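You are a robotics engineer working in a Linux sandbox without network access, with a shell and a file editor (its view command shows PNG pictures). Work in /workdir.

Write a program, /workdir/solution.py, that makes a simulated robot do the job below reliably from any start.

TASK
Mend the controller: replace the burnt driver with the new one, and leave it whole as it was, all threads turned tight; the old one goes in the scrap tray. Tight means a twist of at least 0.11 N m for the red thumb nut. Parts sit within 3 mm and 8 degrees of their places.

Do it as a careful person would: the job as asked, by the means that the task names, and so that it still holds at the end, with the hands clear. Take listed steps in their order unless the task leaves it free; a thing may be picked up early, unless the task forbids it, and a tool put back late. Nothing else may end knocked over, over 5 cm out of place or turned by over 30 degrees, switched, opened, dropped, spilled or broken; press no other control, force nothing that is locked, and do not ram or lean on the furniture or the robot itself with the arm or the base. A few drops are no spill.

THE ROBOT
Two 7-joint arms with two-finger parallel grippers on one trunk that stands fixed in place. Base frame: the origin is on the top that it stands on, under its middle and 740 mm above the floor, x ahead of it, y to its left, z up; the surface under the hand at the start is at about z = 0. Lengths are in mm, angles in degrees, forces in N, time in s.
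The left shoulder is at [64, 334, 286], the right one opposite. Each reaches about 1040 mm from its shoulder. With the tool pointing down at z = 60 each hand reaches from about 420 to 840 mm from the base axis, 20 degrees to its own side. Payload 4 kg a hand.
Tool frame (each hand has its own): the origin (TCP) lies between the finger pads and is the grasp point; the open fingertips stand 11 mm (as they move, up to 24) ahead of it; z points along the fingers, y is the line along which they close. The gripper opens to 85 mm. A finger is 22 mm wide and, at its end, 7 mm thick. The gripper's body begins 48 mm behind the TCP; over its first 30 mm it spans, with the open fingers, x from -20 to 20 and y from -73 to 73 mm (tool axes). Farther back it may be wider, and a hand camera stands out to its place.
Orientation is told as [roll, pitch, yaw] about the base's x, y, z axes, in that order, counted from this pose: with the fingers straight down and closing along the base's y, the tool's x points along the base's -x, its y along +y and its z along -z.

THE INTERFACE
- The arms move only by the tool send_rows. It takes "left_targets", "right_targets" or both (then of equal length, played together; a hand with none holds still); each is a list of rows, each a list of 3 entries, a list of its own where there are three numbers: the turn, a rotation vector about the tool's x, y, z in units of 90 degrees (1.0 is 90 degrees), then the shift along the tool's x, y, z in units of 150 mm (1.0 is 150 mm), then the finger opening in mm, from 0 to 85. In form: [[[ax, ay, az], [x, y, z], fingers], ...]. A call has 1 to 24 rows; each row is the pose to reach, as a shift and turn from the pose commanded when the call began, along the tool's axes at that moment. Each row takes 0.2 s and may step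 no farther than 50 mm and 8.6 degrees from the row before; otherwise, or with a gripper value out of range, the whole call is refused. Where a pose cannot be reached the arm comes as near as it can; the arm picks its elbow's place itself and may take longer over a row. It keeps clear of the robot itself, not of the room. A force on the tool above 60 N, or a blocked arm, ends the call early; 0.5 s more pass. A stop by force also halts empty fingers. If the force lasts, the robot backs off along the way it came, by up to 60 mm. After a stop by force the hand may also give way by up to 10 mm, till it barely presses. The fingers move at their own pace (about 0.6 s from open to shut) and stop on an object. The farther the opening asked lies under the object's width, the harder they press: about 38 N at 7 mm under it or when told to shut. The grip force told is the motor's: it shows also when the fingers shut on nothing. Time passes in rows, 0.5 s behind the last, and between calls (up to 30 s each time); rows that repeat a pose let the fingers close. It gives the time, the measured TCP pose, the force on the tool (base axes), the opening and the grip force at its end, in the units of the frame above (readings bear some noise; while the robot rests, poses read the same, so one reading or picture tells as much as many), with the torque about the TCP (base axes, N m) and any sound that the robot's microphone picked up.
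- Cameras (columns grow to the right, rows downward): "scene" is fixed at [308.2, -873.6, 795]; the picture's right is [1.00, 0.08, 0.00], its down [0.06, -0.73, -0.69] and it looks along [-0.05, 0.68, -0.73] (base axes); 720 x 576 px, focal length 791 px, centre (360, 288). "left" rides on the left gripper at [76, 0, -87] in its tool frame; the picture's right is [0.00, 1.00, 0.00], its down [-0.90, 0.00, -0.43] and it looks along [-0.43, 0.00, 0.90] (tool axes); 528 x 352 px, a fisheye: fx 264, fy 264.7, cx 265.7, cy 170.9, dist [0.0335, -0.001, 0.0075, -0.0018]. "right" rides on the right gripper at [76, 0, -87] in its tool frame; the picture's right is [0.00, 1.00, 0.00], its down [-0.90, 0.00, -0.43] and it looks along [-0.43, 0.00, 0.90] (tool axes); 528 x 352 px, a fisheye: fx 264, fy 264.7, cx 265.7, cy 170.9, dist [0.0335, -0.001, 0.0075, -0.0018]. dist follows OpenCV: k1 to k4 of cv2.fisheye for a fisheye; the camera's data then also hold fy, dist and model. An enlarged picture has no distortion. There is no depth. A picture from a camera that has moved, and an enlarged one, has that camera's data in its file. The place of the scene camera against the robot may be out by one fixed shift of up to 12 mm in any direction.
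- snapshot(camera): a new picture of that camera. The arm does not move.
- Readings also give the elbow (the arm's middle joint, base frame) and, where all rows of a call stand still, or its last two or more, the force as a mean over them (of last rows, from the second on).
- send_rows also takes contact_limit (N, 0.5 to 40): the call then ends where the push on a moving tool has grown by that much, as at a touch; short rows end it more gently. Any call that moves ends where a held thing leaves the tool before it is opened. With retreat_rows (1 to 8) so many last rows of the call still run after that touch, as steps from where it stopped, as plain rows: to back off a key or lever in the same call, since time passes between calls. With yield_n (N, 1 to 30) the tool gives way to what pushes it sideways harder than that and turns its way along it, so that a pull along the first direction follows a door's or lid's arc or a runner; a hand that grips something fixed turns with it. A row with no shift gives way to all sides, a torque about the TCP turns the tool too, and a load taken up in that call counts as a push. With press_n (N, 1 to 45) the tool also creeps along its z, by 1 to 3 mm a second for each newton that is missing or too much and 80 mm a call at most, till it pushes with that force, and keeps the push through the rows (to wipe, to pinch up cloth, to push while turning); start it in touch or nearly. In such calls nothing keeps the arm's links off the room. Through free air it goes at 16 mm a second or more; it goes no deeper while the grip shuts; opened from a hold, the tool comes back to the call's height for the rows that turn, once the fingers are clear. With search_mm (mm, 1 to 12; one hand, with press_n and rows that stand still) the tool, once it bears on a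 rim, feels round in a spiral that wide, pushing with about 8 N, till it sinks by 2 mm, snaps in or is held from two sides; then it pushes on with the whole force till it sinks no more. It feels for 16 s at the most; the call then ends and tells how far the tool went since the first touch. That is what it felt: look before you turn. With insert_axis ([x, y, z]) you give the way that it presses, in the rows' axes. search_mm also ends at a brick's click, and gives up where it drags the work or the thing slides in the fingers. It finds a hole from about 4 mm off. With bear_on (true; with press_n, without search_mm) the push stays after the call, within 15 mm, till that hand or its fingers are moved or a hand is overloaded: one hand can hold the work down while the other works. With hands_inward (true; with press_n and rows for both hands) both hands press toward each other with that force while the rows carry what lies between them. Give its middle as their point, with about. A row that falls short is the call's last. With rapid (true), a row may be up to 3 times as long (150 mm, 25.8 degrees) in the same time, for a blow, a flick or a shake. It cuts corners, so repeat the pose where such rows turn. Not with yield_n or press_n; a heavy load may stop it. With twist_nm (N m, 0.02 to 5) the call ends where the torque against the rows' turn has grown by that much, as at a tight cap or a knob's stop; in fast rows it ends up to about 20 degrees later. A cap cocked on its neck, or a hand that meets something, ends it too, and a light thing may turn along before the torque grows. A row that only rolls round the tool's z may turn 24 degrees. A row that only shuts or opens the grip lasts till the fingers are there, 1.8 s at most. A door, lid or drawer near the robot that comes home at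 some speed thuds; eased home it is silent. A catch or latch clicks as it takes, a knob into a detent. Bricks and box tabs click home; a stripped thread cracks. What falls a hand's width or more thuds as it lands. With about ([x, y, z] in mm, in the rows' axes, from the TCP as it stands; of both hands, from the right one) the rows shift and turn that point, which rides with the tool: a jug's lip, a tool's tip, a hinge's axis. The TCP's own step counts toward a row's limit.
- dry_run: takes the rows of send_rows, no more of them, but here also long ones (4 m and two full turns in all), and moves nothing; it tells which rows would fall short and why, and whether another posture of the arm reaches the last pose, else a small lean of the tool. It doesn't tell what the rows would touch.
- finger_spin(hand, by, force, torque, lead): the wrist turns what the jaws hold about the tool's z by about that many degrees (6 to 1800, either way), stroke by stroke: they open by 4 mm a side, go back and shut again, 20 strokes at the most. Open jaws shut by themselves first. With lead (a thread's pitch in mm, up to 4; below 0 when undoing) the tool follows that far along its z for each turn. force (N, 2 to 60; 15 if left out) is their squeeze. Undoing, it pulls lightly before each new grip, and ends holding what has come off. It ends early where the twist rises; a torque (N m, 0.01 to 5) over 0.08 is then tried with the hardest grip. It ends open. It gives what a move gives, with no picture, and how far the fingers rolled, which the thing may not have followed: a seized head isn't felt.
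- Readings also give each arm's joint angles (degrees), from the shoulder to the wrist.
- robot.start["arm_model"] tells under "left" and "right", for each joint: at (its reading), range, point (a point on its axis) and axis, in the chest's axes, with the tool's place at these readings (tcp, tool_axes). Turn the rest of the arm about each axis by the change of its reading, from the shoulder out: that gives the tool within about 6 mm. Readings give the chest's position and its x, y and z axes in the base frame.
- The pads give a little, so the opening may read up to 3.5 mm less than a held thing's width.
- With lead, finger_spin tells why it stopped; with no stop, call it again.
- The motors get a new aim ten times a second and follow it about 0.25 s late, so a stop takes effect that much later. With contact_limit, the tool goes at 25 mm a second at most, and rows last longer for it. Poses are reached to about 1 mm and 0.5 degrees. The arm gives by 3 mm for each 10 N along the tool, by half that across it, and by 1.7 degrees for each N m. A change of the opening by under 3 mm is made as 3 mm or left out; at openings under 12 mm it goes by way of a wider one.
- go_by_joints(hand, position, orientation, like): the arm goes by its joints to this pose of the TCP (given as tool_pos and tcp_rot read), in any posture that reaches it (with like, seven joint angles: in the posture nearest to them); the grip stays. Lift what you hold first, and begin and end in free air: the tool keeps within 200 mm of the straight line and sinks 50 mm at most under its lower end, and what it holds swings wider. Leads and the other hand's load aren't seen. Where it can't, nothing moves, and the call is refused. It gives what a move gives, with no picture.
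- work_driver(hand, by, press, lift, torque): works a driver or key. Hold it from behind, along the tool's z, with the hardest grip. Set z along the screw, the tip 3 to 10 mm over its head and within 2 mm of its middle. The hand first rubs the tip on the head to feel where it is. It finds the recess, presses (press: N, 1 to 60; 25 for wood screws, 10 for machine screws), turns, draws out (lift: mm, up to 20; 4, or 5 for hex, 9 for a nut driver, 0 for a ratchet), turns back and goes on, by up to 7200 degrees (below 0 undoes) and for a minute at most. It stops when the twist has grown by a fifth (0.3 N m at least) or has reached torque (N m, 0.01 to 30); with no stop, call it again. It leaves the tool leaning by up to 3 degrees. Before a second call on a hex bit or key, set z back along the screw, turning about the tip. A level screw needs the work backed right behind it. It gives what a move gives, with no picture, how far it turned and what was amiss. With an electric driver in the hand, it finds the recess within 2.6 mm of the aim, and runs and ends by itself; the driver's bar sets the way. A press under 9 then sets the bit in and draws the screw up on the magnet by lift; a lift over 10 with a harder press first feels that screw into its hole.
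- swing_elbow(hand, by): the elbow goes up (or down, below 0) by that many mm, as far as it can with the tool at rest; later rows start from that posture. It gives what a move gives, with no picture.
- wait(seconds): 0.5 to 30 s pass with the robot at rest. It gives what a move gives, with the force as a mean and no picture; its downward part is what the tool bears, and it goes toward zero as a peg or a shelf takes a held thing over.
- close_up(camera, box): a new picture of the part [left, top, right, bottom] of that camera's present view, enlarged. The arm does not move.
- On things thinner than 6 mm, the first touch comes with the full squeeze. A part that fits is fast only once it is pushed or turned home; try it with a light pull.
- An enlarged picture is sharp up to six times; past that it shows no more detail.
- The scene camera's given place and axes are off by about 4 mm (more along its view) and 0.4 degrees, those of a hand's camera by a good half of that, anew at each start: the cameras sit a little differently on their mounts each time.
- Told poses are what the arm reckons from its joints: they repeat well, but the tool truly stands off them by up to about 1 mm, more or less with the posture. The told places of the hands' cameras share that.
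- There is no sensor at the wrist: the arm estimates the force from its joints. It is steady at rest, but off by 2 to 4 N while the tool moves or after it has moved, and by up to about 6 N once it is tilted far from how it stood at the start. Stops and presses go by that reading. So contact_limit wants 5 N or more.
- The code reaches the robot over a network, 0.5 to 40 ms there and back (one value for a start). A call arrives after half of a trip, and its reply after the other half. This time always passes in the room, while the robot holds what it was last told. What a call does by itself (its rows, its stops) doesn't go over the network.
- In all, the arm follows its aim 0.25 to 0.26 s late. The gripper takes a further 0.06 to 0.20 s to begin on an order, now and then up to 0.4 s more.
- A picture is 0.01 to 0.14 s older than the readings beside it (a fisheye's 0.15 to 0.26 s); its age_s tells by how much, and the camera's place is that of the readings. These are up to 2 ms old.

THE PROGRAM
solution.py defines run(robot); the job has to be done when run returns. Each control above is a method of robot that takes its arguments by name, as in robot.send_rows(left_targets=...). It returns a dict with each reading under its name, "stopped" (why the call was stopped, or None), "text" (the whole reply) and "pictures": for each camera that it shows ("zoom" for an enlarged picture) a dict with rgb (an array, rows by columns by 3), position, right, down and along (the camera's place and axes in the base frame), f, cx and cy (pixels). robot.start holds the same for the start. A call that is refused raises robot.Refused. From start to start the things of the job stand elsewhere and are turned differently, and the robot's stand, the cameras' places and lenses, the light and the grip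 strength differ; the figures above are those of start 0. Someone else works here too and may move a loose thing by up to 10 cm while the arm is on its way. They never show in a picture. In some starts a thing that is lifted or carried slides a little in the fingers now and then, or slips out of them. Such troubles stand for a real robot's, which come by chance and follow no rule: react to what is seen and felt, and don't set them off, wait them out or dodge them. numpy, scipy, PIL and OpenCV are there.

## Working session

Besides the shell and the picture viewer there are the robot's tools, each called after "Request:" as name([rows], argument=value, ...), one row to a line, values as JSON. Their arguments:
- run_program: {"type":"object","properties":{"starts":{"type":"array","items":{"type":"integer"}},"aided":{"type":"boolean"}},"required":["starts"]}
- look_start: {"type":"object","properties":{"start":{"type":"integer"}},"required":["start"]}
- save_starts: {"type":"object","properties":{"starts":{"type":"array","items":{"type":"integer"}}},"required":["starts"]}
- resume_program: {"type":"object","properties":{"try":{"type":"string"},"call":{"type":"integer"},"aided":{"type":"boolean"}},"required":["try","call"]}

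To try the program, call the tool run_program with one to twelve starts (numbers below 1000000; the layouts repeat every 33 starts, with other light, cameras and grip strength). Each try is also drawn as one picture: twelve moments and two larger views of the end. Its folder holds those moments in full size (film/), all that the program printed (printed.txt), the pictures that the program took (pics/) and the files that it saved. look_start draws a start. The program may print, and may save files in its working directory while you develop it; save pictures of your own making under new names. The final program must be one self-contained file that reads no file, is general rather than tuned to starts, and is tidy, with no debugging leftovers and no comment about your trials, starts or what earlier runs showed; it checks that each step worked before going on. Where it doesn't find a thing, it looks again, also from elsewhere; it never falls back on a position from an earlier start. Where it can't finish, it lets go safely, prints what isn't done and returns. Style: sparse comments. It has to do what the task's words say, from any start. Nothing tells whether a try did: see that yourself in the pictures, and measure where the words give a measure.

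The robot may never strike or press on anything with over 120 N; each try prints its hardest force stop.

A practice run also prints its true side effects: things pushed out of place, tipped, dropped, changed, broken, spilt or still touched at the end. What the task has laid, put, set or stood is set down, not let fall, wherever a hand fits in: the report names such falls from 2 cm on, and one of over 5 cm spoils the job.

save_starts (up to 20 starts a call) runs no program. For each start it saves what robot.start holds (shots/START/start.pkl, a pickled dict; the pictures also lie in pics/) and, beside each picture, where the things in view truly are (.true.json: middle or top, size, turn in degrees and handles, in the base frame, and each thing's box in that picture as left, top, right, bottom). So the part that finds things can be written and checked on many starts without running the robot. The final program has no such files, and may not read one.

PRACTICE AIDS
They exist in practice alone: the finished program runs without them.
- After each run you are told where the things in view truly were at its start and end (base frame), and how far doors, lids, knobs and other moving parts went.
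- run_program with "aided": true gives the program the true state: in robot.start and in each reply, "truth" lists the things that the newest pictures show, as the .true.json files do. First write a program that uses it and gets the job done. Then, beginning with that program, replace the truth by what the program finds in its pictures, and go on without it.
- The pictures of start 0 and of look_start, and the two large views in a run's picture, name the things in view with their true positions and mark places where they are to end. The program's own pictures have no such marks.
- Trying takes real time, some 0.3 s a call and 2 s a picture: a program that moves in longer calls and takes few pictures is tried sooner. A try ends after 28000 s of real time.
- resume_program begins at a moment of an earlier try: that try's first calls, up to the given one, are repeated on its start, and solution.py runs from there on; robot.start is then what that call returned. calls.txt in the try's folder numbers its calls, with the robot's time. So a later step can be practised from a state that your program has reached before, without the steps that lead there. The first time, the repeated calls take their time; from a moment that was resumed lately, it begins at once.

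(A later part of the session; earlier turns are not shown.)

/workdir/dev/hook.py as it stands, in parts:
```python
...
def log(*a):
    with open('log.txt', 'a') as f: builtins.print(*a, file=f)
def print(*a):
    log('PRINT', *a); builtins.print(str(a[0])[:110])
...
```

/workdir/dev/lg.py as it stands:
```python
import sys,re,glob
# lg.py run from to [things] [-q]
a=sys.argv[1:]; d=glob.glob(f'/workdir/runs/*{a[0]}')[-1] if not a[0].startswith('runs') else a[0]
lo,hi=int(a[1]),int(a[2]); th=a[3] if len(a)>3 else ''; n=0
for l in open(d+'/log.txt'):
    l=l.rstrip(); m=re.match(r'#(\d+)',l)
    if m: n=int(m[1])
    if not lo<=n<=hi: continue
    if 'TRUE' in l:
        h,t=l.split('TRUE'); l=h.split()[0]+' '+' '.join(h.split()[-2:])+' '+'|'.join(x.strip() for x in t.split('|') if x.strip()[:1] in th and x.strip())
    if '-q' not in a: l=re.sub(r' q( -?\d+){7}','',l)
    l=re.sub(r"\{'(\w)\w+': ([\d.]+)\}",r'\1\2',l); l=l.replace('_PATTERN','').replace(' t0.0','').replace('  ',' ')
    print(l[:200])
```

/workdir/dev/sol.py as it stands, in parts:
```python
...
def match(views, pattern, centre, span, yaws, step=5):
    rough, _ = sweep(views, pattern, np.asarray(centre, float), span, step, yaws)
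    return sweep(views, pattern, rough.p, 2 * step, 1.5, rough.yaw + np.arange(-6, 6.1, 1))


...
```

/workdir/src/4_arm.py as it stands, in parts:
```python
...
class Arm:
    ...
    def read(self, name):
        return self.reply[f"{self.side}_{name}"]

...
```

```bash
cd /workdir; python3 dev/lg.py 044_start173 208 310 CN -q | cut -c1-190
```

```text
#208 t416.5 start_nut/lower l9 c5 p 157.9 -103.7 90.1 r 0.1 0.1 100.3 F -1.9 -1.0 3.2 Tz 0.15 o20.8 g19.5 q 88 34 16 105 -13 42 15 STOP stopped in row 8 (left hand): the force on the tool ch
  lower short 3.1
#209 t417.8 screw_on/start_nut l4 p5 p 157.7 -103.6 90.0 r -0.2 0.2 72.0 F -3.7 -2.0 3.1 Tz 0.18 o20.8 g19.6 q 82 34 7 105 -6 41 36
#210 t421.1 screw_on/start_nut l14 p5 p 156.6 -101.9 84.7 r 0.3 -0.1 30.2 F -5.2 4.5 6.1 Tz 0.09 o20.8 g19.4 q 73 35 -6 104 5 41 68
#211 t422.4 holds_fast/rise l8 c5 p 156.6 -101.9 84.7 r 0.3 -0.1 30.2 F -3.7 2.8 3.1 Tz 0.09 o20.8 g19.9 q 73 35 -6 104 5 41 68 STOP stopped in row 4 (left hand): the force on the tool chang
#212 t423.8 screw_on/centred l3 p 157.6 -103.4 84.9 r -0.4 0.0 30.2 F -2.6 -2.1 1.5 Tz 0.1 o28.8 g0.0 q 73 35 -6 105 5 40 68
#213 close_up left C 143 -47 33 y104 t0|N 157 -102 68 y-65 t0|N 240 36 7 y-117 t0
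  spot thumb nut 158.0 -101.0 60.7 y100.0
  MEASURE thumb nut True 157.3 -101.5 60.7 y100.0 share 1.00
#214 t424.8 screw_on/centred l1 p 157.2 -102.1 86.5 r 0.3 -0.1 30.3 F -2.1 -1.4 0.5 Tz 0.09 o28.8 g0.0 q 73 35 -6 104 5 42 68
#215 t428.3 screw_on/stroke l10 p 156.8 -101.5 87.4 r -0.4 -0.3 167.7 F -4.8 0.5 2.5 Tz 0.12 o20.8 g35.1 q 111 44 54 106 -44 55 -25
#216 t430.6 screw_on/stroke l6 t0.25 p 157.4 -101.7 87.3 r 0.2 -0.1 32.4 F -3.4 1.0 1.5 Tz 0.23 o20.8 g34.8 q 49 43 -44 104 38 50 36
#217 t434.0 screw_on/stroke l9 p 156.9 -101.6 87.3 r -0.4 -0.3 167.6 F -1.9 -0.6 0.9 Tz 0.26 o20.8 g34.7 q 112 44 55 106 -44 55 -24
#218 t436.1 screw_on/stroke l6 t0.25 p 157.3 -101.7 87.0 r 0.1 -0.1 32.5 F -2.6 2.5 2.8 Tz 0.1 o20.8 g34.4 q 49 43 -44 104 38 50 36
#219 t439.9 screw_on/stroke l9 p 157.4 -101.5 86.6 r -0.1 -0.1 167.9 F -2.1 -0.1 1.0 Tz 0.11 o20.8 g35.3 q 111 44 54 106 -44 54 -25
#220 t441.9 screw_on/stroke l6 t0.25 p 156.8 -101.6 86.2 r -0.2 -0.2 32.2 F -4.2 -1.4 0.5 Tz 0.0 o20.4 g34.7 q 49 43 -44 104 39 50 36
  swivel 30
#221 t445.7 screw_on/stroke l9 p 157.3 -101.1 86.0 r -0.1 -0.2 167.6 F -3.5 0.4 2.2 Tz 0.16 o20.4 g35.1 q 111 44 54 106 -44 54 -24
#222 t447.8 screw_on/stroke l6 t0.25 p 157.6 -101.6 85.7 r 0.1 0.0 32.4 F -3.0 0.7 0.9 Tz 0.16 o20.4 g35.2 q 49 43 -44 104 38 50 36
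#223 t449.1 screw_on/centred l3 p 157.0 -101.6 86.1 r 0.2 0.0 32.4 F -2.6 0.1 1.8 Tz 0.13 o29.6 g0.1 q 49 43 -44 104 38 50 36
#224 close_up left C 144 -47 33 y104 t0|N 158 -102 66 y112 t0|N 240 36 7 y-117 t0
  spot thumb nut 158.5 -101.2 59.5 y100.0
  MEASURE thumb nut True 157.7 -101.6 59.5 y100.0 share 1.00
#225 t450.2 screw_on/centred l1 p 158.0 -102.0 86.2 r 0.2 0.0 32.4 F -2.1 1.0 0.6 Tz 0.07 o29.6 g0.0 q 49 43 -44 104 38 50 36
#226 t453.6 screw_on/stroke l9 p 158.2 -101.4 85.3 r -0.2 -0.1 167.9 F -2.1 0.7 2.7 Tz 0.18 o20.4 g34.8 q 111 44 54 106 -44 54 -24
#227 t455.7 screw_on/stroke l6 t0.25 p 157.7 -102.0 85.2 r -0.1 -0.1 32.5 F -4.8 -3.5 0.2 Tz 0.2 o20.4 g34.6 q 49 43 -44 104 39 49 36
#228 t459.6 screw_on/stroke l9 p 158.2 -101.6 85.3 r -0.1 0.0 167.9 F -3.1 -1.1 0.9 Tz 0.09 o20.8 g35.0 q 111 44 54 106 -44 54 -24
#229 t462.7 screw_on/stroke l6 t0.25 p 158.1 -101.9 85.1 r 0.1 -0.3 32.7 F -3.6 -0.2 2.2 Tz 0.23 o20.8 g35.1 q 49 43 -44 104 39 50 36
#230 t466.3 screw_on/stroke l9 p 157.9 -101.5 85.1 r -0.2 -0.2 168.0 F -2.1 0.5 2.7 Tz 0.21 o20.8 g34.5 q 111 44 54 106 -44 54 -24
#231 t468.5 screw_on/stroke l6 t0.25 p 158.6 -101.6 84.9 r 0.0 -0.5 32.7 F 0.0 1.8 1.4 Tz 0.14 o20.8 g34.7 q 49 43 -44 104 39 50 35
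#232 t472.4 screw_on/stroke l9 p 158.1 -101.2 84.9 r -0.2 -0.1 167.8 F -2.6 -0.6 1.8 Tz 0.16 o20.8 g34.8 q 111 44 54 106 -44 54 -24
#233 t474.6 screw_on/stroke l6 t0.25 p 158.6 -101.6 84.9 r -0.1 -0.2 32.8 F -0.3 0.7 1.3 Tz 0.08 o20.8 g35.1 q 49 43 -44 104 39 50 35
#234 t475.9 screw_on/centred l3 p 157.7 -101.8 84.7 r 0.3 0.0 32.8 F -1.2 0.0 1.9 Tz 0.13 o29.6 g0.1 q 49 43 -44 103 39 50 36
#235 close_up left C 144 -47 33 y105 t0|N 159 -102 65 y-70 t0|N 240 36 7 y-117 t0
  spot thumb nut 159.2 -101.1 58.3 y100.0
  MEASURE thumb nut True 158.5 -101.5 58.3 y100.0 share 1.00
#236 t477.0 screw_on/centred l1 p 157.8 -101.8 84.8 r 0.3 0.0 32.8 F -1.3 0.0 1.8 Tz 0.13 o29.6 g0.0 q 49 43 -44 103 39 50 36
#237 t480.3 screw_on/stroke l9 p 158.2 -101.5 84.3 r -0.1 -0.2 167.8 F -2.2 1.7 0.8 Tz 0.26 o20.8 g34.8 q 111 44 54 106 -44 54 -24
#238 t482.4 screw_on/stroke l6 t0.25 p 158.6 -101.6 84.4 r -0.2 -0.2 32.6 F -2.9 -0.1 1.8 Tz 0.15 o20.8 g35.0 q 49 43 -44 104 39 49 35
#239 t486.0 screw_on/stroke l9 p 158.1 -101.4 84.3 r -0.2 -0.1 167.8 F -3.8 0.7 3.2 Tz 0.21 o20.8 g34.9 q 111 44 54 106 -44 54 -24
#240 t488.1 screw_on/stroke l6 t0.25 p 159.1 -101.4 84.2 r -0.2 -0.2 32.8 F 0.3 -0.2 2.2 Tz 0.23 o20.8 g34.8 q 49 43 -44 104 39 49 35
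  swivel 30
#241 t491.5 screw_on/stroke l9 p 158.7 -101.6 84.4 r -0.3 -0.1 167.8 F -1.7 0.1 0.6 Tz 0.15 o20.8 g35.1 q 111 44 54 106 -44 54 -24
#242 t493.6 screw_on/stroke l6 t0.25 p 158.5 -101.8 84.3 r -0.2 -0.4 32.6 F -4.1 1.0 2.7 Tz 0.22 o20.8 g35.6 q 49 43 -44 104 39 50 35
#243 t497.1 screw_on/stroke l9 p 158.6 -101.5 83.4 r -0.1 -0.1 167.9 F -1.5 -0.4 2.4 Tz 0.17 o20.8 g35.2 q 111 44 54 106 -44 54 -24
#244 t499.3 screw_on/stroke l6 t0.25 p 159.2 -101.6 83.2 r -0.2 -0.3 32.5 F -0.3 -2.1 1.1 Tz 0.11 o20.8 g35.3 q 49 43 -44 104 39 49 35
#245 t500.6 screw_on/centred l3 p 158.7 -101.4 82.9 r 0.3 0.0 32.5 F -3.4 -0.2 0.7 Tz 0.06 o29.6 g0.2 q 49 43 -44 104 39 50 36
#246 close_up left C 145 -48 33 y105 t0|N 159 -102 64 y109 t0|N 240 36 7 y-117 t0
  spot thumb nut 160.0 -101.2 57.1 y100.0
  MEASURE thumb nut True 159.3 -101.6 57.1 y100.0 share 1.00
#247 t501.6 screw_on/centred l1 p 159.7 -102.1 84.3 r 0.2 0.0 32.5 F -3.3 -0.2 -0.1 Tz 0.03 o29.6 g0.1 q 49 43 -44 103 39 50 36
#248 t505.1 screw_on/stroke l9 p 159.4 -101.7 83.2 r -0.1 -0.1 167.7 F -2.8 0.6 1.1 Tz 0.28 o20.8 g35.2 q 111 44 54 106 -44 53 -24
#249 t507.2 screw_on/stroke l6 t0.25 p 159.1 -102.0 83.0 r -0.1 -0.1 32.5 F -4.6 -0.1 0.8 Tz 0.18 o20.8 g35.3 q 49 43 -44 104 39 49 36
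#250 t510.9 screw_on/stroke l9 p 159.5 -101.6 83.4 r -0.5 0.0 167.9 F -2.2 0.5 3.6 Tz 0.18 o20.8 g35.5 q 111 44 54 106 -44 54 -25
#251 t513.0 screw_on/stroke l6 t0.25 p 159.7 -101.7 83.2 r -0.2 -0.2 32.6 F -2.8 3.1 1.4 Tz 0.16 o20.8 g34.7 q 49 43 -44 104 39 49 35
#252 t516.8 screw_on/stroke l9 p 159.3 -101.4 83.0 r -0.2 -0.1 167.8 F -2.9 1.8 1.8 Tz 0.25 o20.8 g35.3 q 111 44 54 106 -44 54 -24
#253 t518.9 screw_on/stroke l6 t0.25 p 160.0 -101.5 83.1 r -0.2 -0.3 32.4 F -1.4 3.7 2.1 Tz 0.23 o20.8 g34.9 q 49 43 -44 104 40 49 35
#254 t522.5 screw_on/stroke l9 p 158.9 -101.3 82.6 r -0.4 0.1 167.8 F -1.2 0.1 2.2 Tz 0.15 o20.8 g35.4 q 111 44 54 106 -44 54 -24
#255 t524.5 screw_on/stroke l6 t0.25 p 159.5 -101.9 82.4 r -0.1 -0.1 63.1 F -2.2 0.8 1.5 Tz -0.01 o20.8 g36.0 q 62 37 -22 104 20 42 22 STOP stopped in row 6 (left hand): the torque grew by t
  swivel 15
#256 t525.9 screw_on/centred l3 p 160.1 -101.2 82.7 r -0.6 -0.1 63.6 F -1.6 -0.5 1.3 Tz 0.22 o28.8 g0.1 q 63 37 -22 105 20 42 21
#257 close_up left C 145 -48 33 y105 t0|N 160 -102 63 y-28 t0|N 240 36 7 y-117 t0
  spot thumb nut 159.7 -101.2 56.0 y100.0
  MEASURE thumb nut True 159.3 -102.0 56.0 y100.0 share 1.00
#258 t526.9 screw_on/centred l1 p 159.9 -102.0 82.5 r -0.1 -0.1 63.6 F -1.0 -0.9 2.0 Tz 0.26 o28.8 g0.0 q 62 37 -22 104 20 42 22
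#259 t530.4 screw_on/stroke l8 p 159.9 -101.5 82.3 r -0.1 0.3 167.9 F -2.0 -0.7 2.1 Tz 0.18 o20.8 g43.5 q 100 38 34 106 -29 45 -38
#260 t531.3 screw_on/stroke l6 t0.25 p 160.0 -101.7 82.3 r -0.4 0.2 154.4 F -1.4 -2.3 1.4 Tz 0.04 o20.8 g43.6 q 94 36 24 105 -20 43 -33 STOP stopped in row 2 (left hand): the torque grew by 
  swivel 13
#261 t532.6 screw_on/centred l3 p 159.9 -101.6 82.5 r -0.6 0.2 154.9 F -2.5 -1.2 1.2 Tz 0.17 o29.6 g0.0 q 94 36 25 105 -20 43 -33
#262 close_up left C 145 -48 33 y105 t0|N 160 -102 63 y-30 t0|N 240 36 7 y-117 t0
  spot thumb nut 159.2 -101.2 56.0 y100.0
  MEASURE thumb nut True 160.0 -101.6 56.0 y100.0 share 0.99
#263 t533.7 screw_on/centred l1 p 159.9 -101.3 82.6 r -0.1 0.2 155.0 F -1.7 -1.6 0.7 Tz 0.14 o29.6 g0.0 q 94 36 24 106 -21 43 -33
#264 t535.2 screw_on/nip_up l5 p 160.0 -101.4 82.5 r 0.2 0.0 114.8 F -1.6 0.4 1.5 Tz 0.16 o29.6 g0.1 q 85 35 12 106 -11 41 -2
#265 t536.3 nip_up/fingers l1 p 159.8 -101.3 82.5 r 0.0 0.1 114.8 F -2.8 0.1 2.0 Tz 0.23 o20.8 g35.0 q 85 35 12 106 -11 41 -2
#266 t537.2 screw_on/nip_up l2 p 159.8 -101.3 82.5 r 0.1 0.0 108.2 F -2.7 -0.4 1.9 Tz 0.33 o20.8 g34.4 q 84 35 10 105 -9 41 3
#267 t538.1 screw_on/nip_up l2 p 159.9 -101.4 82.5 r 0.0 -0.1 101.4 F -0.9 -0.6 2.3 Tz 0.43 o20.8 g35.9 q 82 35 8 105 -7 41 8
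#268 t539.1 screw_on/nip_up l2 p 159.9 -101.5 82.4 r -0.1 -0.1 94.3 F -1.3 -0.5 2.5 Tz 0.23 o20.8 g35.2 q 81 35 6 105 -5 40 14
#269 t540.0 screw_on/nip_up l2 p 159.9 -101.4 82.4 r 0.0 0.3 87.4 F -1.3 -1.6 2.8 Tz 0.27 o20.4 g35.0 q 81 34 6 106 -5 40 20
#270 t540.9 screw_on/nip_up l2 p 159.9 -101.3 82.4 r -0.1 0.2 80.2 F -1.9 -0.8 1.1 Tz 0.39 o20.8 g34.6 q 79 35 4 105 -3 40 26
#271 t542.0 nip_up/fingers l1 p 160.0 -101.3 82.4 r -0.1 0.2 79.7 F -1.2 -1.0 1.0 Tz 0.22 o29.6 g0.1 q 79 35 3 105 -3 40 26
#272 t542.9 screw_on/fingers l1 p 160.0 -101.3 82.3 r -0.1 0.2 79.7 F -1.2 -1.0 0.9 Tz 0.22 o36.4 g0.0 q 79 35 3 105 -3 40 26
#273 t543.9 screw_on/rise l2 p 160.4 -101.3 118.7 r -0.1 0.2 79.7 F -1.4 0.1 1.5 Tz 0.22 o36.4 g0.0 q 79 31 3 103 -2 46 26
===== tighten the first thumb nut
  stroke left 0.0 0.0 6.5 196.4 0.0 67.5
  grip thumb nut left 0.0 0.0 6.5 120.0 0.0 True
#274 t546.5 travel/follow l9 p 239.6 36.9 62.2 r 0.1 0.2 80.2 F -0.6 -2.5 3.4 Tz 0.24 o36.4 g0.1 q 61 29 3 125 -4 26 46
#275 close_up left C 145 -48 33 y105 t0|N 160 -102 63 y-36 t0|N 240 36 7 y-117 t0
  spot thumb nut 240.2 35.9 0.0 y-40.0
  MEASURE thumb nut True 240.0 35.3 0.0 y-40.0 share 1.00
#276 t547.5 go_down_to/descend l1 p 238.9 35.6 41.7 r 0.1 0.2 80.2 F -1.4 0.1 1.6 Tz 0.27 o36.4 g0.0 q 60 32 3 125 -4 22 46
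#277 t548.9 go_down_to/descend l4 c9 p 239.8 34.7 26.1 r 0.0 0.2 80.2 F -2.8 -1.4 3.1 Tz 0.24 o36.4 g0.0 q 60 35 2 126 -4 20 46
#278 t550.0 grasp/fingers l1 p 239.8 34.9 26.2 r -0.1 0.0 80.2 F -1.3 -1.9 1.9 Tz 0.24 o21.2 g18.7 q 60 35 3 126 -4 20 46
#279 close_up left C 145 -48 33 y105 t0|N 160 -102 63 y-36 t0|N 240 36 7 y-117 t2
  HELD thumb nut True 0.7 -1.2 6.5 -240.0 -0.0 share 0.98 err 0.8 -0.1 -0.5 tt2
#280 t552.9 travel/follow l10 p 130.9 7.2 112.5 r -0.1 -0.1 119.8 F -3.5 -0.7 2.5 Tz 0.07 o21.2 g19.4 q 86 21 12 124 -7 36 -10
#281 close_up left C 145 -48 33 y105 t0|N 160 -102 63 y-36 t0|N 130 8 93 y-77 t2
  match HOODED 144.3 -51.7 0.0 y105.5 0.66
  MEASURE controller True 145.9 -47.9 0.0 y104.8 share 0.96
#282 close_up left C 145 -48 33 y105 t0|N 160 -102 63 y-36 t0|N 130 8 93 y-77 t2
  HELD thumb nut True 0.9 -1.6 6.9 -240.0 -0.9 share 0.98 err 0.6 -0.5 -0.9 tt2
#283 close_up left C 145 -48 33 y105 t0|N 160 -102 63 y-36 t0|N 130 8 93 y-77 t2
#284 t554.7 start_nut/lower l1 p 132.0 4.4 96.3 r -0.2 -0.1 119.8 F -0.6 -1.6 3.3 Tz 0.16 o21.2 g18.9 q 86 23 11 125 -8 33 -9
#285 t556.6 start_nut/lower l9 c5 p 132.1 4.8 90.7 r -0.1 -0.1 119.8 F -0.8 0.2 3.1 Tz 0.16 o20.8 g19.0 q 85 24 10 125 -8 31 -9 STOP stopped in row 7 (left hand): the force on the tool chang
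  lower short 3.1
#286 t557.9 screw_on/start_nut l4 p5 p 131.0 4.7 90.3 r 0.3 -0.1 91.7 F -4.3 -1.0 4.9 Tz 0.32 o20.8 g18.9 q 78 24 2 125 -2 31 13
#287 t561.3 screw_on/start_nut l14 p5 p 130.8 5.2 90.4 r 0.0 0.3 49.9 F -5.3 1.0 4.3 Tz 0.08 o20.8 g18.5 q 68 25 -11 125 9 31 44
#288 t563.4 holds_fast/rise l8 c5 p 132.4 4.6 101.3 r -0.1 0.3 50.1 F -3.1 -2.6 -1.7 Tz 0.21 o20.8 g19.0 q 68 23 -12 124 8 33 44
#289 t566.8 travel/follow l14 p 132.5 5.9 111.3 r -0.2 -0.2 119.9 F -1.8 0.3 1.6 Tz 0.16 o20.8 g18.4 q 80 21 3 124 -2 35 -15
#290 close_up left C 145 -48 33 y105 t0|N 160 -102 63 y-36 t0|N 132 6 93 y-77 t1
  match HOODED 144.4 -47.9 0.0 y107.8 0.65
  MEASURE controller True 145.2 -47.6 0.0 y104.8 share 0.94
#291 close_up left C 145 -48 33 y105 t0|N 160 -102 63 y-36 t0|N 132 6 93 y-77 t1
  HELD thumb nut True -2.0 0.0 7.0 0.0 -0.6 share 0.97 err 2.0 -0.2 -1.6 tt1
#292 close_up left C 145 -48 33 y105 t0|N 160 -102 63 y-36 t0|N 132 6 93 y-77 t1
#293 t568.6 start_nut/lower l1 p 132.2 4.2 96.1 r -0.2 -0.2 119.9 F -3.1 -0.7 4.1 Tz 0.17 o20.8 g18.5 q 81 23 5 124 -3 32 -14
#294 t570.5 start_nut/lower l9 c5 p 131.9 4.3 90.8 r -0.2 -0.2 119.9 F -2.3 -0.6 2.1 Tz 0.17 o20.8 g18.8 q 81 24 4 125 -3 31 -14 STOP stopped in row 7 (left hand): the force on the tool chan
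  lower short 3.1
#295 t571.8 screw_on/start_nut l4 p5 p 131.8 4.1 89.1 r -0.1 0.1 92.1 F -1.5 1.1 2.6 Tz 0.11 o20.8 g18.0 q 74 24 -4 125 3 30 7
#296 t575.1 screw_on/start_nut l14 p5 p 133.2 4.1 84.7 r -0.2 0.1 50.1 F 0.4 -2.3 3.6 Tz 0.19 o20.8 g18.0 q 65 26 -16 125 14 30 38
#297 t577.2 holds_fast/rise l8 c5 p 131.4 4.4 95.0 r 0.0 0.1 50.1 F -2.1 -1.1 -0.4 Tz 0.3 o20.8 g17.4 q 64 25 -17 124 13 33 39
#298 t579.0 travel/follow l6 p 130.7 5.9 128.7 r 0.2 -0.2 85.0 F -2.8 -1.5 1.2 Tz 0.2 o20.8 g17.2 q 68 20 -11 122 6 39 11
#299 t580.8 travel/follow l6 p 130.5 6.1 112.4 r -0.3 0.4 119.7 F -0.9 -0.9 3.3 Tz 0.12 o20.8 g17.7 q 76 21 -3 124 2 35 -20
#300 close_up left C 140 -51 33 y95 t0|N 145 -107 63 y-40 t0|N 131 6 99 y-73 t11
  match HOODED 141.7 -52.1 0.0 y94.8 0.62
  MEASURE controller True 139.6 -51.6 0.0 y94.6 share 0.91
#301 close_up left C 140 -51 33 y95 t0|N 145 -107 63 y-40 t0|N 131 6 99 y-73 t11
  HELD thumb nut True -1.7 0.1 2.0 -0.0 0.9 share 1.00 err 2.1 -0.0 -2.1 tt11
#302 close_up left C 140 -51 33 y95 t0|N 145 -107 63 y-40 t0|N 131 6 99 y-73 t11
#303 t582.7 start_nut/lower l1 p 137.3 3.0 91.8 r 0.0 -0.1 119.7 F -2.0 0.8 3.0 Tz 0.19 o20.8 g17.8 q 74 24 -3 124 2 32 -18
#304 t584.9 start_nut/lower l9 c5 p 137.6 2.0 84.9 r 0.0 -0.1 119.7 F -3.8 -0.5 3.0 Tz 0.17 o20.8 g17.6 q 74 25 -3 124 2 30 -19 STOP stopped in row 8 (left hand): the force on the tool chang
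  lower short 2.2
#305 t586.2 screw_on/start_nut l4 p5 p 137.0 2.5 84.8 r -0.1 0.1 91.7 F -5.2 -0.5 4.8 Tz 0.27 o20.8 g17.6 q 68 26 -11 125 10 30 2
#306 t589.5 screw_on/start_nut l14 p5 p 137.2 4.4 81.1 r 0.2 -0.3 50.0 F -3.1 3.3 7.6 Tz 0.11 o20.4 g17.5 q 59 28 -23 124 21 32 32
#307 t590.7 holds_fast/rise l8 c5 p 137.2 4.4 81.1 r 0.3 -0.3 50.0 F -4.7 2.3 4.4 Tz 0.14 o20.4 g17.3 q 59 28 -23 124 21 32 32 STOP stopped in row 4 (left hand): the force on the tool change
#308 t592.1 screw_on/centred l3 p 137.8 2.4 81.4 r 0.3 -0.3 50.0 F -1.8 -0.3 -0.2 Tz 0.19 o29.6 g0.1 q 59 28 -23 124 21 32 33
#309 close_up left C 141 -52 33 y94 t0|N 145 -107 63 y-41 t0|N 137 4 68 y-143 t0
  spot thumb nut 138.1 5.1 60.7 y119.8
  MEASURE thumb nut True 137.5 4.4 60.7 y119.8 share 1.00
#310 t593.1 screw_on/centred l1 p 137.7 4.8 86.7 r -0.4 0.1 50.0 F -2.7 -0.7 0.5 Tz 0.14 o29.6 g0.0 q 59 27 -23 125 20 32 33
```

```bash
cd /workdir; cat > dev/nst.py <<'EOF'
import re,sys,glob,os
import numpy as np
lo=int(sys.argv[1]); hi=int(sys.argv[2]) if len(sys.argv)>2 else 999
N=0;easy=0
for d in sorted(glob.glob('/workdir/runs/*_start*')):
    n=int(os.path.basename(d)[:3])
    if not lo<=n<=hi or not os.path.exists(d+'/log.txt'): continue
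    for part in open(d+'/log.txt').read().split('===== ')[1:]:
        if not part.startswith('tighten'): continue
        out=[];C=[];k=0
        for l in part.split('\n'):
            m=re.match(r'#(\d+) t\S+ (\S+) ([lr])(\d+) (.*) p (\S+ \S+ \S+) r \S+ \S+ (\S+) F (\S+ \S+ \S+) Tz (\S+) o(\S+) g(\S+) q ([-\d ]+)',l)
            if 'TRUE' in l and 'C ' in l: C.append([float(x.strip('y')) for x in l.split('TRUE')[1].split('C ')[1].split()[:4]])
            if not m: continue
            z=float(m[6].split()[2])
            if m[2]=='start_nut/lower' and 'contact' in m[5]: out.append('| %.1f'%z)
            if m[2].endswith('/start_nut'): out.append('%.1f'%z); k+=1
            if m[2].startswith('holds_fast'): out.append('ok' if 'STOP' in l else 'NO')
        if not out: continue
        N+=1
        if k==1: easy+=1; continue
        C=np.array(C); 
        print(os.path.basename(d).replace('_start',':'),part[12],' '.join(out),'dC',(C[-1]-C[0])[[0,1,3]] if len(C) else '')
print(N,easy)
EOF
python3 dev/nst.py 30; grep -n "def find_stud" -A28 src/*.py | cut -d- -f3- ; grep -n "def lower" -A16 src/7_hands.py
```

```text
034:69 f | 90.7 89.7 85.5 ok dC [1. 0. 0.]
035:69 f | 90.9 88.1 NO | 91.4 89.1 86.5 ok dC [ 1.  0. -2.]
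039:5 s | 91.6 89.0 87.3 ok dC [-1. -1. -1.]
040:107 s | 89.1 88.4 84.7 ok dC [ 1. -1.  0.]
044:121 f | 91.6 90.7 86.8 ok dC [ 1.  1. -1.]
044:126 s | 91.1 90.3 87.1 ok dC [ 0. -1.  0.]
044:173 s | 90.1 90.0 84.7 ok dC [ 2. -1.  1.]
044:173 f | 90.7 90.3 90.4 NO | 90.8 89.1 84.7 NO | 84.9 84.8 81.1 ok dC [ -4.  -3. -11.]
044:205 s | 90.1 88.1 NO | 88.6 85.1 ok dC [ 1. -2.  0.]
044:205 f | 91.4 88.1 NO | 91.3 88.9 NO | 91.8 91.7 91.9 NO | 91.6 91.6 86.8 ok dC [0. 1. 0.]
114 104
src/6_sight.py:111:    def find_stud(self, arm, seat):
        """A stud hardly shows against the hood, but the dark gap round it does."""
        view = arm.picture(seat(lattice((-15, 15), (-15, 15), 0)))
        hole, score = sweep([view], STUD_GAP_PATTERN, seat.p, 6, 0.2, [arm.frame.yaw])
        return hole.p if score > 0.3 else seat.p

    def measure_both(self, arm, points, resting_at=None):
        """Measures the load and the controller in one picture, so that the arm's own errors drop out."""
        controller, view = self.controller, arm.picture(points)
        self.measure_held(arm, resting_at, view)
        view.hide((arm.frame @ arm.load.held)(arm.load.box(1.5)))
        frame, share = best_fit(view, controller, round_about(controller.frame, 4),
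                                (2, 2, 0.3, 0, 0, 0.7), (2.5, 1.5, 0.8, 0.6), enough=0.6)
        if share > 0.25:
            controller.frame = level(*frame.p[:2], 0, frame.yaw)
333:    def lower(self, arm, frame, start=12.0, force=6.0, beyond=4.0, step=1.5):
334-        """Eases the load down to a frame until it bears; gives how far above that it stopped."""
335-        target = arm.frame_at(self.holding_at(arm, frame))
336-        arm.line(target.shifted(start * UP))
337-        self.check_hold(arm)
338-        arm.line(target.shifted(-beyond * UP), step, contact_limit=force)
339-        self.check_hold(arm)
340-        return arm.measured().p[2] - target.p[2]
341-
342-    def rest_on(self, arm, frame):
343-        stance = self.holding_at(arm, frame)
344-        self.hover(arm, stance, height=16)
345-        sag = arm.load.size[2] - arm.load.handle[2]
346-        if not -6 < self.lower(arm, frame, beyond=10) < sag + 6:
347-            arm.failed.append(stance)
348-            arm.rise(HOVER)
349-            raise Trouble(f"the {arm.load.name} finds no footing there")
```

```bash
cd /workdir; for r in runs/044_start*; do echo -n "$(basename $r): "; grep "CAL" $r/log.txt | tr '\n' ' '; echo; done; grep "HELD" runs/044_start205/log.txt | cut -c1-110 | awk 'NR%3==1' | head -40; cat src/6_sight.py
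```

```text
044_start116:    CAL right True -78.5 0.7 109.3 0.86    CAL left True -76.0 0.2 107.7 0.89 
044_start117:    CAL left True -76.8 -2.5 113.1 0.90    CAL right True -78.3 -2.1 109.1 0.90 
044_start118:    CAL right True -76.8 -0.7 106.8 0.89 
044_start121:    CAL left True -72.9 1.7 104.6 0.85 
044_start122:    CAL left True -78.2 1.4 113.0 0.90    CAL right True -75.4 2.0 105.7 0.91 
044_start123:    CAL left True -76.8 -1.2 109.1 0.89    CAL right True -75.2 0.2 107.5 0.90 
044_start124:    CAL right True -73.7 0.3 104.2 0.88 
044_start125:    CAL right True -78.4 -0.6 109.6 0.91 
044_start126:    CAL right True -75.2 0.4 106.6 0.88 
044_start127:    CAL left True -75.0 -3.4 109.2 0.90    CAL right True -75.2 -2.9 113.2 0.86 
044_start173:    CAL right True -75.7 1.8 109.5 0.85    CAL left True -77.8 1.6 106.3 0.89 
044_start205:    CAL left True -75.3 -0.4 107.7 0.90    CAL right False -74.5 -0.5 106.1 0.56    CAL right True -76.8 -1.8 112.6 0.91 
   HELD hood True 0.4 0.0 22.7 -179.9 1.1 share 0.84 err -0.8 -0.6 -0.7 tt0
   HELD new driver True 0.8 0.7 19.2 0.4 -0.4 share 0.78 err -0.6 2.1 -0.2 tt0
   HELD new driver True 0.7 0.7 19.1 0.3 -0.4 share 0.65 err -0.9 2.7 -0.2 tt0
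   HELD new driver True 1.1 0.7 18.5 -0.1 -0.4 share 0.67 err -1.5 2.5 -0.2 tt1
   HELD new driver True 0.7 0.8 19.1 -0.2 -0.4 share 0.83 err -0.5 2.2 -0.2 tt0
   HELD new driver True 0.9 0.8 18.8 -0.2 -0.3 share 0.72 err -1.4 1.8 -0.2 tt0
   HELD new driver True 0.8 0.8 18.8 -0.2 -0.3 share 0.67 err -1.2 2.2 -0.2 tt0
   HELD new driver True -0.5 0.8 20.9 -0.1 -0.6 share 0.87 err -0.3 2.5 -2.1 tt0
   HELD new driver True 0.3 0.8 19.0 0.0 -0.6 share 0.65 err -0.8 2.5 -0.2 tt1
   HELD new driver True 0.4 0.8 18.8 -0.2 -0.6 share 0.76 err -0.6 2.2 -0.2 tt1
   HELD new driver True 0.3 0.9 18.9 -0.2 -0.6 share 0.67 err -0.8 2.1 -0.2 tt1
   HELD new driver True 0.4 0.8 18.9 -0.2 -0.6 share 0.76 err -1.2 1.9 -0.2 tt1
   HELD new driver True 0.5 0.8 18.9 -0.2 -0.6 share 0.72 err -0.9 2.4 -0.2 tt2
   HELD new driver True 0.8 2.5 19.0 -180.4 -0.1 share 1.00 err 1.0 -0.4 0.0 tt1
   HELD new driver True 0.3 2.3 18.7 -180.3 0.4 share 0.65 err 0.7 -0.7 -0.2 tt1
   HELD hood True 1.8 1.1 16.9 0.0 0.4 share 0.63 err -0.1 -1.6 1.3 tt8
   HELD hood True 1.8 -0.0 14.6 -0.1 1.1 share 0.96 err -0.5 0.6 1.0 tt1
   HELD thumb nut True -1.5 0.1 5.4 0.0 -0.8 share 0.98 err 1.2 0.2 -0.2 tt1
   HELD thumb nut True -1.8 0.0 7.8 0.0 -0.8 share 1.00 err 1.6 -0.7 -1.9 tt0
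class Sight:
    """Finds things: roughly from afar, and exactly from near with a hand's camera."""

    def __init__(self, robot):
        self.robot = robot
        self.arms = [Arm(robot, "left"), Arm(robot, "right")]
        self.controller, self.hood, self.tray = Controller(), Hood(), Tray()
        self.nuts = [Nut(-STUD_X), Nut(STUD_X)]
        self.spare, self.burnt = Driver("new driver", "purple"), Driver("burnt driver", "dark")
        self.things = [self.controller, self.hood, self.tray, self.spare, self.burnt, *self.nuts]
        self.room = Room(self.arms, self.things)
        self.scene_shift = np.zeros(3)

    def scene_view(self):
        view = View(self.robot.snapshot(camera="scene")["pictures"]["scene"])
        view.camera = view.camera.shifted(self.scene_shift)
        self.room.mask_robot(view).balance()
        self.room.note(view)
        return view

    def hand_view(self, arm):
        view = self.room.mask_robot(arm.picture(), arm)
        if arm.load:
            view.hide((arm.frame @ arm.load.held)(arm.load.box(4)))
        view.balance()
        arm.cast = view.cast
        self.room.note(view)
        return view

    def calibrate(self, arm):
        """Places a hand's camera by where it sees the finger pads."""
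        parts = finger_parts(arm.fingers(22))
        view = arm.picture(arm.frame(lattice(-11, (-23, 23), (-4, 31))), border=14)
        view.clear[:] = 1
        fits = [fit(view, parts, arm.frame @ Frame(start), (3, 3, 4, 0, 0, 0), (2.5, 1.5, 1, 0.6, 0.4))
                for start in lattice((-2.5, 2.5), (-3, 0, 3), 0)]
        frame, share = max(fits, key=lambda result: result[1])
        if share > 0.75:
            arm.mount, arm.calibrated = frame.inverse() @ view.camera, True

    def lookalikes(self, thing):
        """What else might be taken for the thing, as convex bodies."""
        bodies = [frame(thing.box(5)) for frame in thing.decoys]
        if self.room.leaflet and thing.pattern is not CLOSED_PATTERN:
            bodies.append(self.room.leaflet(LEAFLET_FACE))
        for other in self.things:
            if thing.colour and other.colour == thing.colour and other is not thing and other.frame and not other.held:
                bodies.append(other.frame(other.box(2)))
        if isinstance(thing, Driver) and self.controller.pattern is OPEN_PATTERN:
            sockets = SOCKETS_X if thing is self.burnt else self.controller.filled
            bodies += [self.controller.frame(thing.box(3) + (x, 0, DRIVER_SEAT)) for x in sockets]
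        return bodies

    def spot(self, thing, views, span, least=0.5):
        """The thing's rough frame within span of its last place, or None."""
        last, others = thing.frame or level(150, 0), self.lookalikes(thing)
        if thing.pattern:
            turn = thing.period / 2 if span > 40 else 16
            views = [view.without(others) for view in views]
            found, score = match(views, thing.pattern, last.p, span, last.yaw + np.arange(-turn, turn + 1, 8))
            if thing.pattern is not OPEN_PATTERN:
                found = level(*found.p, last.yaw + wrap(found.yaw - last.yaw, 180))
            return found if score > least and self.room.on_table(found.p, -30) else None
        places = []
        for view in views:
            for place, area in blobs(view, thing.colour, last.p[2] + thing.middle[2]):
                pixel = tuple(view.project(place))
                sized = (90 if thing.astray else 130) < area < 900
                if sized and length(place[:2] - last.p[:2]) < span and self.room.on_table(place):
                    if all(cv2.pointPolygonTest(view.outline(body), pixel, False) < 0 for body in others):
                        places.append(level(*place[:2], last.p[2], last.yaw))
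            if places:
                return min(places, key=lambda frame: apart(frame, last))
        return None

    def measure(self, thing, arm, doubt=15, either_way=False):
        """Measures a thing that stands near its last place; tells whether it does."""
        view = arm.picture(thing.frame(thing.box() * (1, 1, 0.9) + np.sign(thing.box()) * (doubt, doubt, 0)))
        if arm.load:
            view.hide((arm.frame @ arm.load.held)(arm.load.box(2)))
        guesses = [thing.frame]
        if rough := self.spot(thing, [view], 40, least=0.2):
            turned = [rough @ level(0, 0, 0, turn) for turn in range(0, 360, 20)]
            guesses += turned if isinstance(thing, Driver) else round_about(rough, 4)
        if either_way:
            guesses += [guess @ level(0, 0, 0, 180) for guess in guesses]
        freedom = (5, 5, 1.5, 0.3, 0.3, 10) if thing.pattern else (5, 5, 0.05, 0, 0, 10)
        frame, share = best_fit(view, thing, guesses, freedom)
        if share > thing.likeness:
            thing.frame = level(*frame.p[:2], thing.frame.p[2], frame.yaw if thing.period else thing.frame.yaw)
        return share > thing.likeness

    def measure_held(self, arm, resting_at=None, view=None):
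        """Measures how the load sits in the fingers; tells whether that could be seen.

        One picture hardly shows depth, so either the load rests at a known height or it may only have sagged.
        """
        thing = arm.load
        guess, freedom = arm.frame @ thing.held, (0.5, 0.4, 4, 0.3, 1.5, 1)
        if resting_at is not None:
            guess, freedom = guess.shifted((resting_at - guess.p[2]) * UP), (3, 1, 0.05, 0.3, 0.5, 1)
        if thing is self.hood:
            freedom = (3, 1, 4, 0.5, 4, 1)
        view = view or arm.picture(guess(thing.box(6)))
        frame, share = fit(view, thing.parts_in(view, guess), guess,
                           np.kron(np.eye(2), arm.frame.R) * freedom, (6, 4, 2.5, 1.5, 0.8, 0.6))
        if share > 0.55:
            thing.held = arm.frame.inverse() @ frame
        return share > 0.55

    def find_stud(self, arm, seat):
        """A stud hardly shows against the hood, but the dark gap round it does."""
        view = arm.picture(seat(lattice((-15, 15), (-15, 15), 0)))
        hole, score = sweep([view], STUD_GAP_PATTERN, seat.p, 6, 0.2, [arm.frame.yaw])
        return hole.p if score > 0.3 else seat.p

    def measure_both(self, arm, points, resting_at=None):
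        """Measures the load and the controller in one picture, so that the arm's own errors drop out."""
        controller, view = self.controller, arm.picture(points)
        self.measure_held(arm, resting_at, view)
        view.hide((arm.frame @ arm.load.held)(arm.load.box(1.5)))
        frame, share = best_fit(view, controller, round_about(controller.frame, 4),
                                (2, 2, 0.3, 0, 0, 0.7), (2.5, 1.5, 0.8, 0.6), enough=0.6)
        if share > 0.25:
            controller.frame = level(*frame.p[:2], 0, frame.yaw)
```

```bash
cd /workdir; cat dev/ins.sh; N=60 bash dev/ins.sh 044_start205 | cut -c1-170 | head -70; ls runs/044_start205/v | tr '\n' ' ' | cut -c1-1500
```

```text
for s in "$@"; do echo "== $s"; awk '/^#/{n=$1} /INSPECT/{print n,$0} /PRINT/{print n,$0}' /workdir/runs/$s/log.txt | sed -E 's/ +INSPECT [a-z ]+/ /; s/(\.[0-9]) / /g; s/ share//; s/tilt /t/g; s/ yaw -?[0-9]+//g; s/PRINT [a-z ]*: the//; s/=====//' | head -${N:-40} | tr '\n' ';'; echo; done
== 044_start205
#228  new driver does not go in;#310  new driver does not go in;#321  new driver cannot be made out;#329 260 -160 11 t0 true 260 -161 11 t0;#586 PRINT The controller is m
0003_scene.pkl 0004_wide.pkl 0005_wide.pkl 0006_scene.pkl 0013_cal.pkl 0015_wide.pkl 0017_wide.pkl 0020_wide.pkl 0022_wide.pkl 0025_wide.pkl 0027_thumb.pkl 0035_thumb.pkl 0042_thumb.pkl 0049_thumb.pkl 0056_thumb.pkl 0060_scene.pkl 0068_thumb.pkl 0076_thumb.pkl 0083_thumb.pkl 0090_thumb.pkl 0097_thumb.pkl 0101_scene.pkl 0109_hood.pkl 0113_heldhood.pkl 0115_scene.pkl 0122_controlleropen.pkl 0128_cal.pkl 0131_controlleropen.pkl 0138_wide.pkl 0139_scene.pkl 0141_wide.pkl 0142_scene.pkl 0144_wide.pkl 0152_new.pkl 0154_new.pkl 0158_heldnew.pkl 0160_controlleropen.pkl 0161_heldnew.pkl 0166_heldnew.pkl 0169_heldnew.pkl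 0172_heldnew.pkl 0175_heldnew.pkl 0178_heldnew.pkl 0182_heldnew.pkl 0187_heldnew.pkl 0190_heldnew.pkl 0193_heldnew.pkl 0196_heldnew.pkl 0199_heldnew.pkl 0202_heldnew.pkl 0207_heldnew.pkl 0212_heldnew.pkl 0215_heldnew.pkl 0220_heldnew.pkl 0225_heldnew.pkl 0229_scene.pkl 0236_new.pkl 0240_heldnew.pkl 0242_controlleropen.pkl 0243_heldnew.pkl 0248_heldnew.pkl 0251_heldnew.pkl 0256_heldnew.pkl 0259_heldnew.pkl 0264_heldnew.pkl 0267_heldnew.pkl 0270_heldnew.pkl 0273_heldnew.pkl 0278_heldnew.pkl 0281_heldnew.pkl 0284_heldnew.pkl 0290_heldnew.pkl 0293_heldnew.pkl 0296_heldnew.pkl 0301_heldnew.pkl 0304_heldnew.pkl 0307_heldnew.pkl 0311_scene.pkl 0318_new.pkl 0320_wide.pkl 0321_scene.pkl 0322_wide.pkl 0323_scene.pkl 0325_cal.pkl 0327_inspnew.pkl 0329_inspnew.pkl 0333_new.pkl 0337_heldnew.pkl 0339_controlleropen.pkl 0340_heldnew.pkl 0345_heldnew.pkl 0348_heldnew.pkl 0351_heldnew.
```

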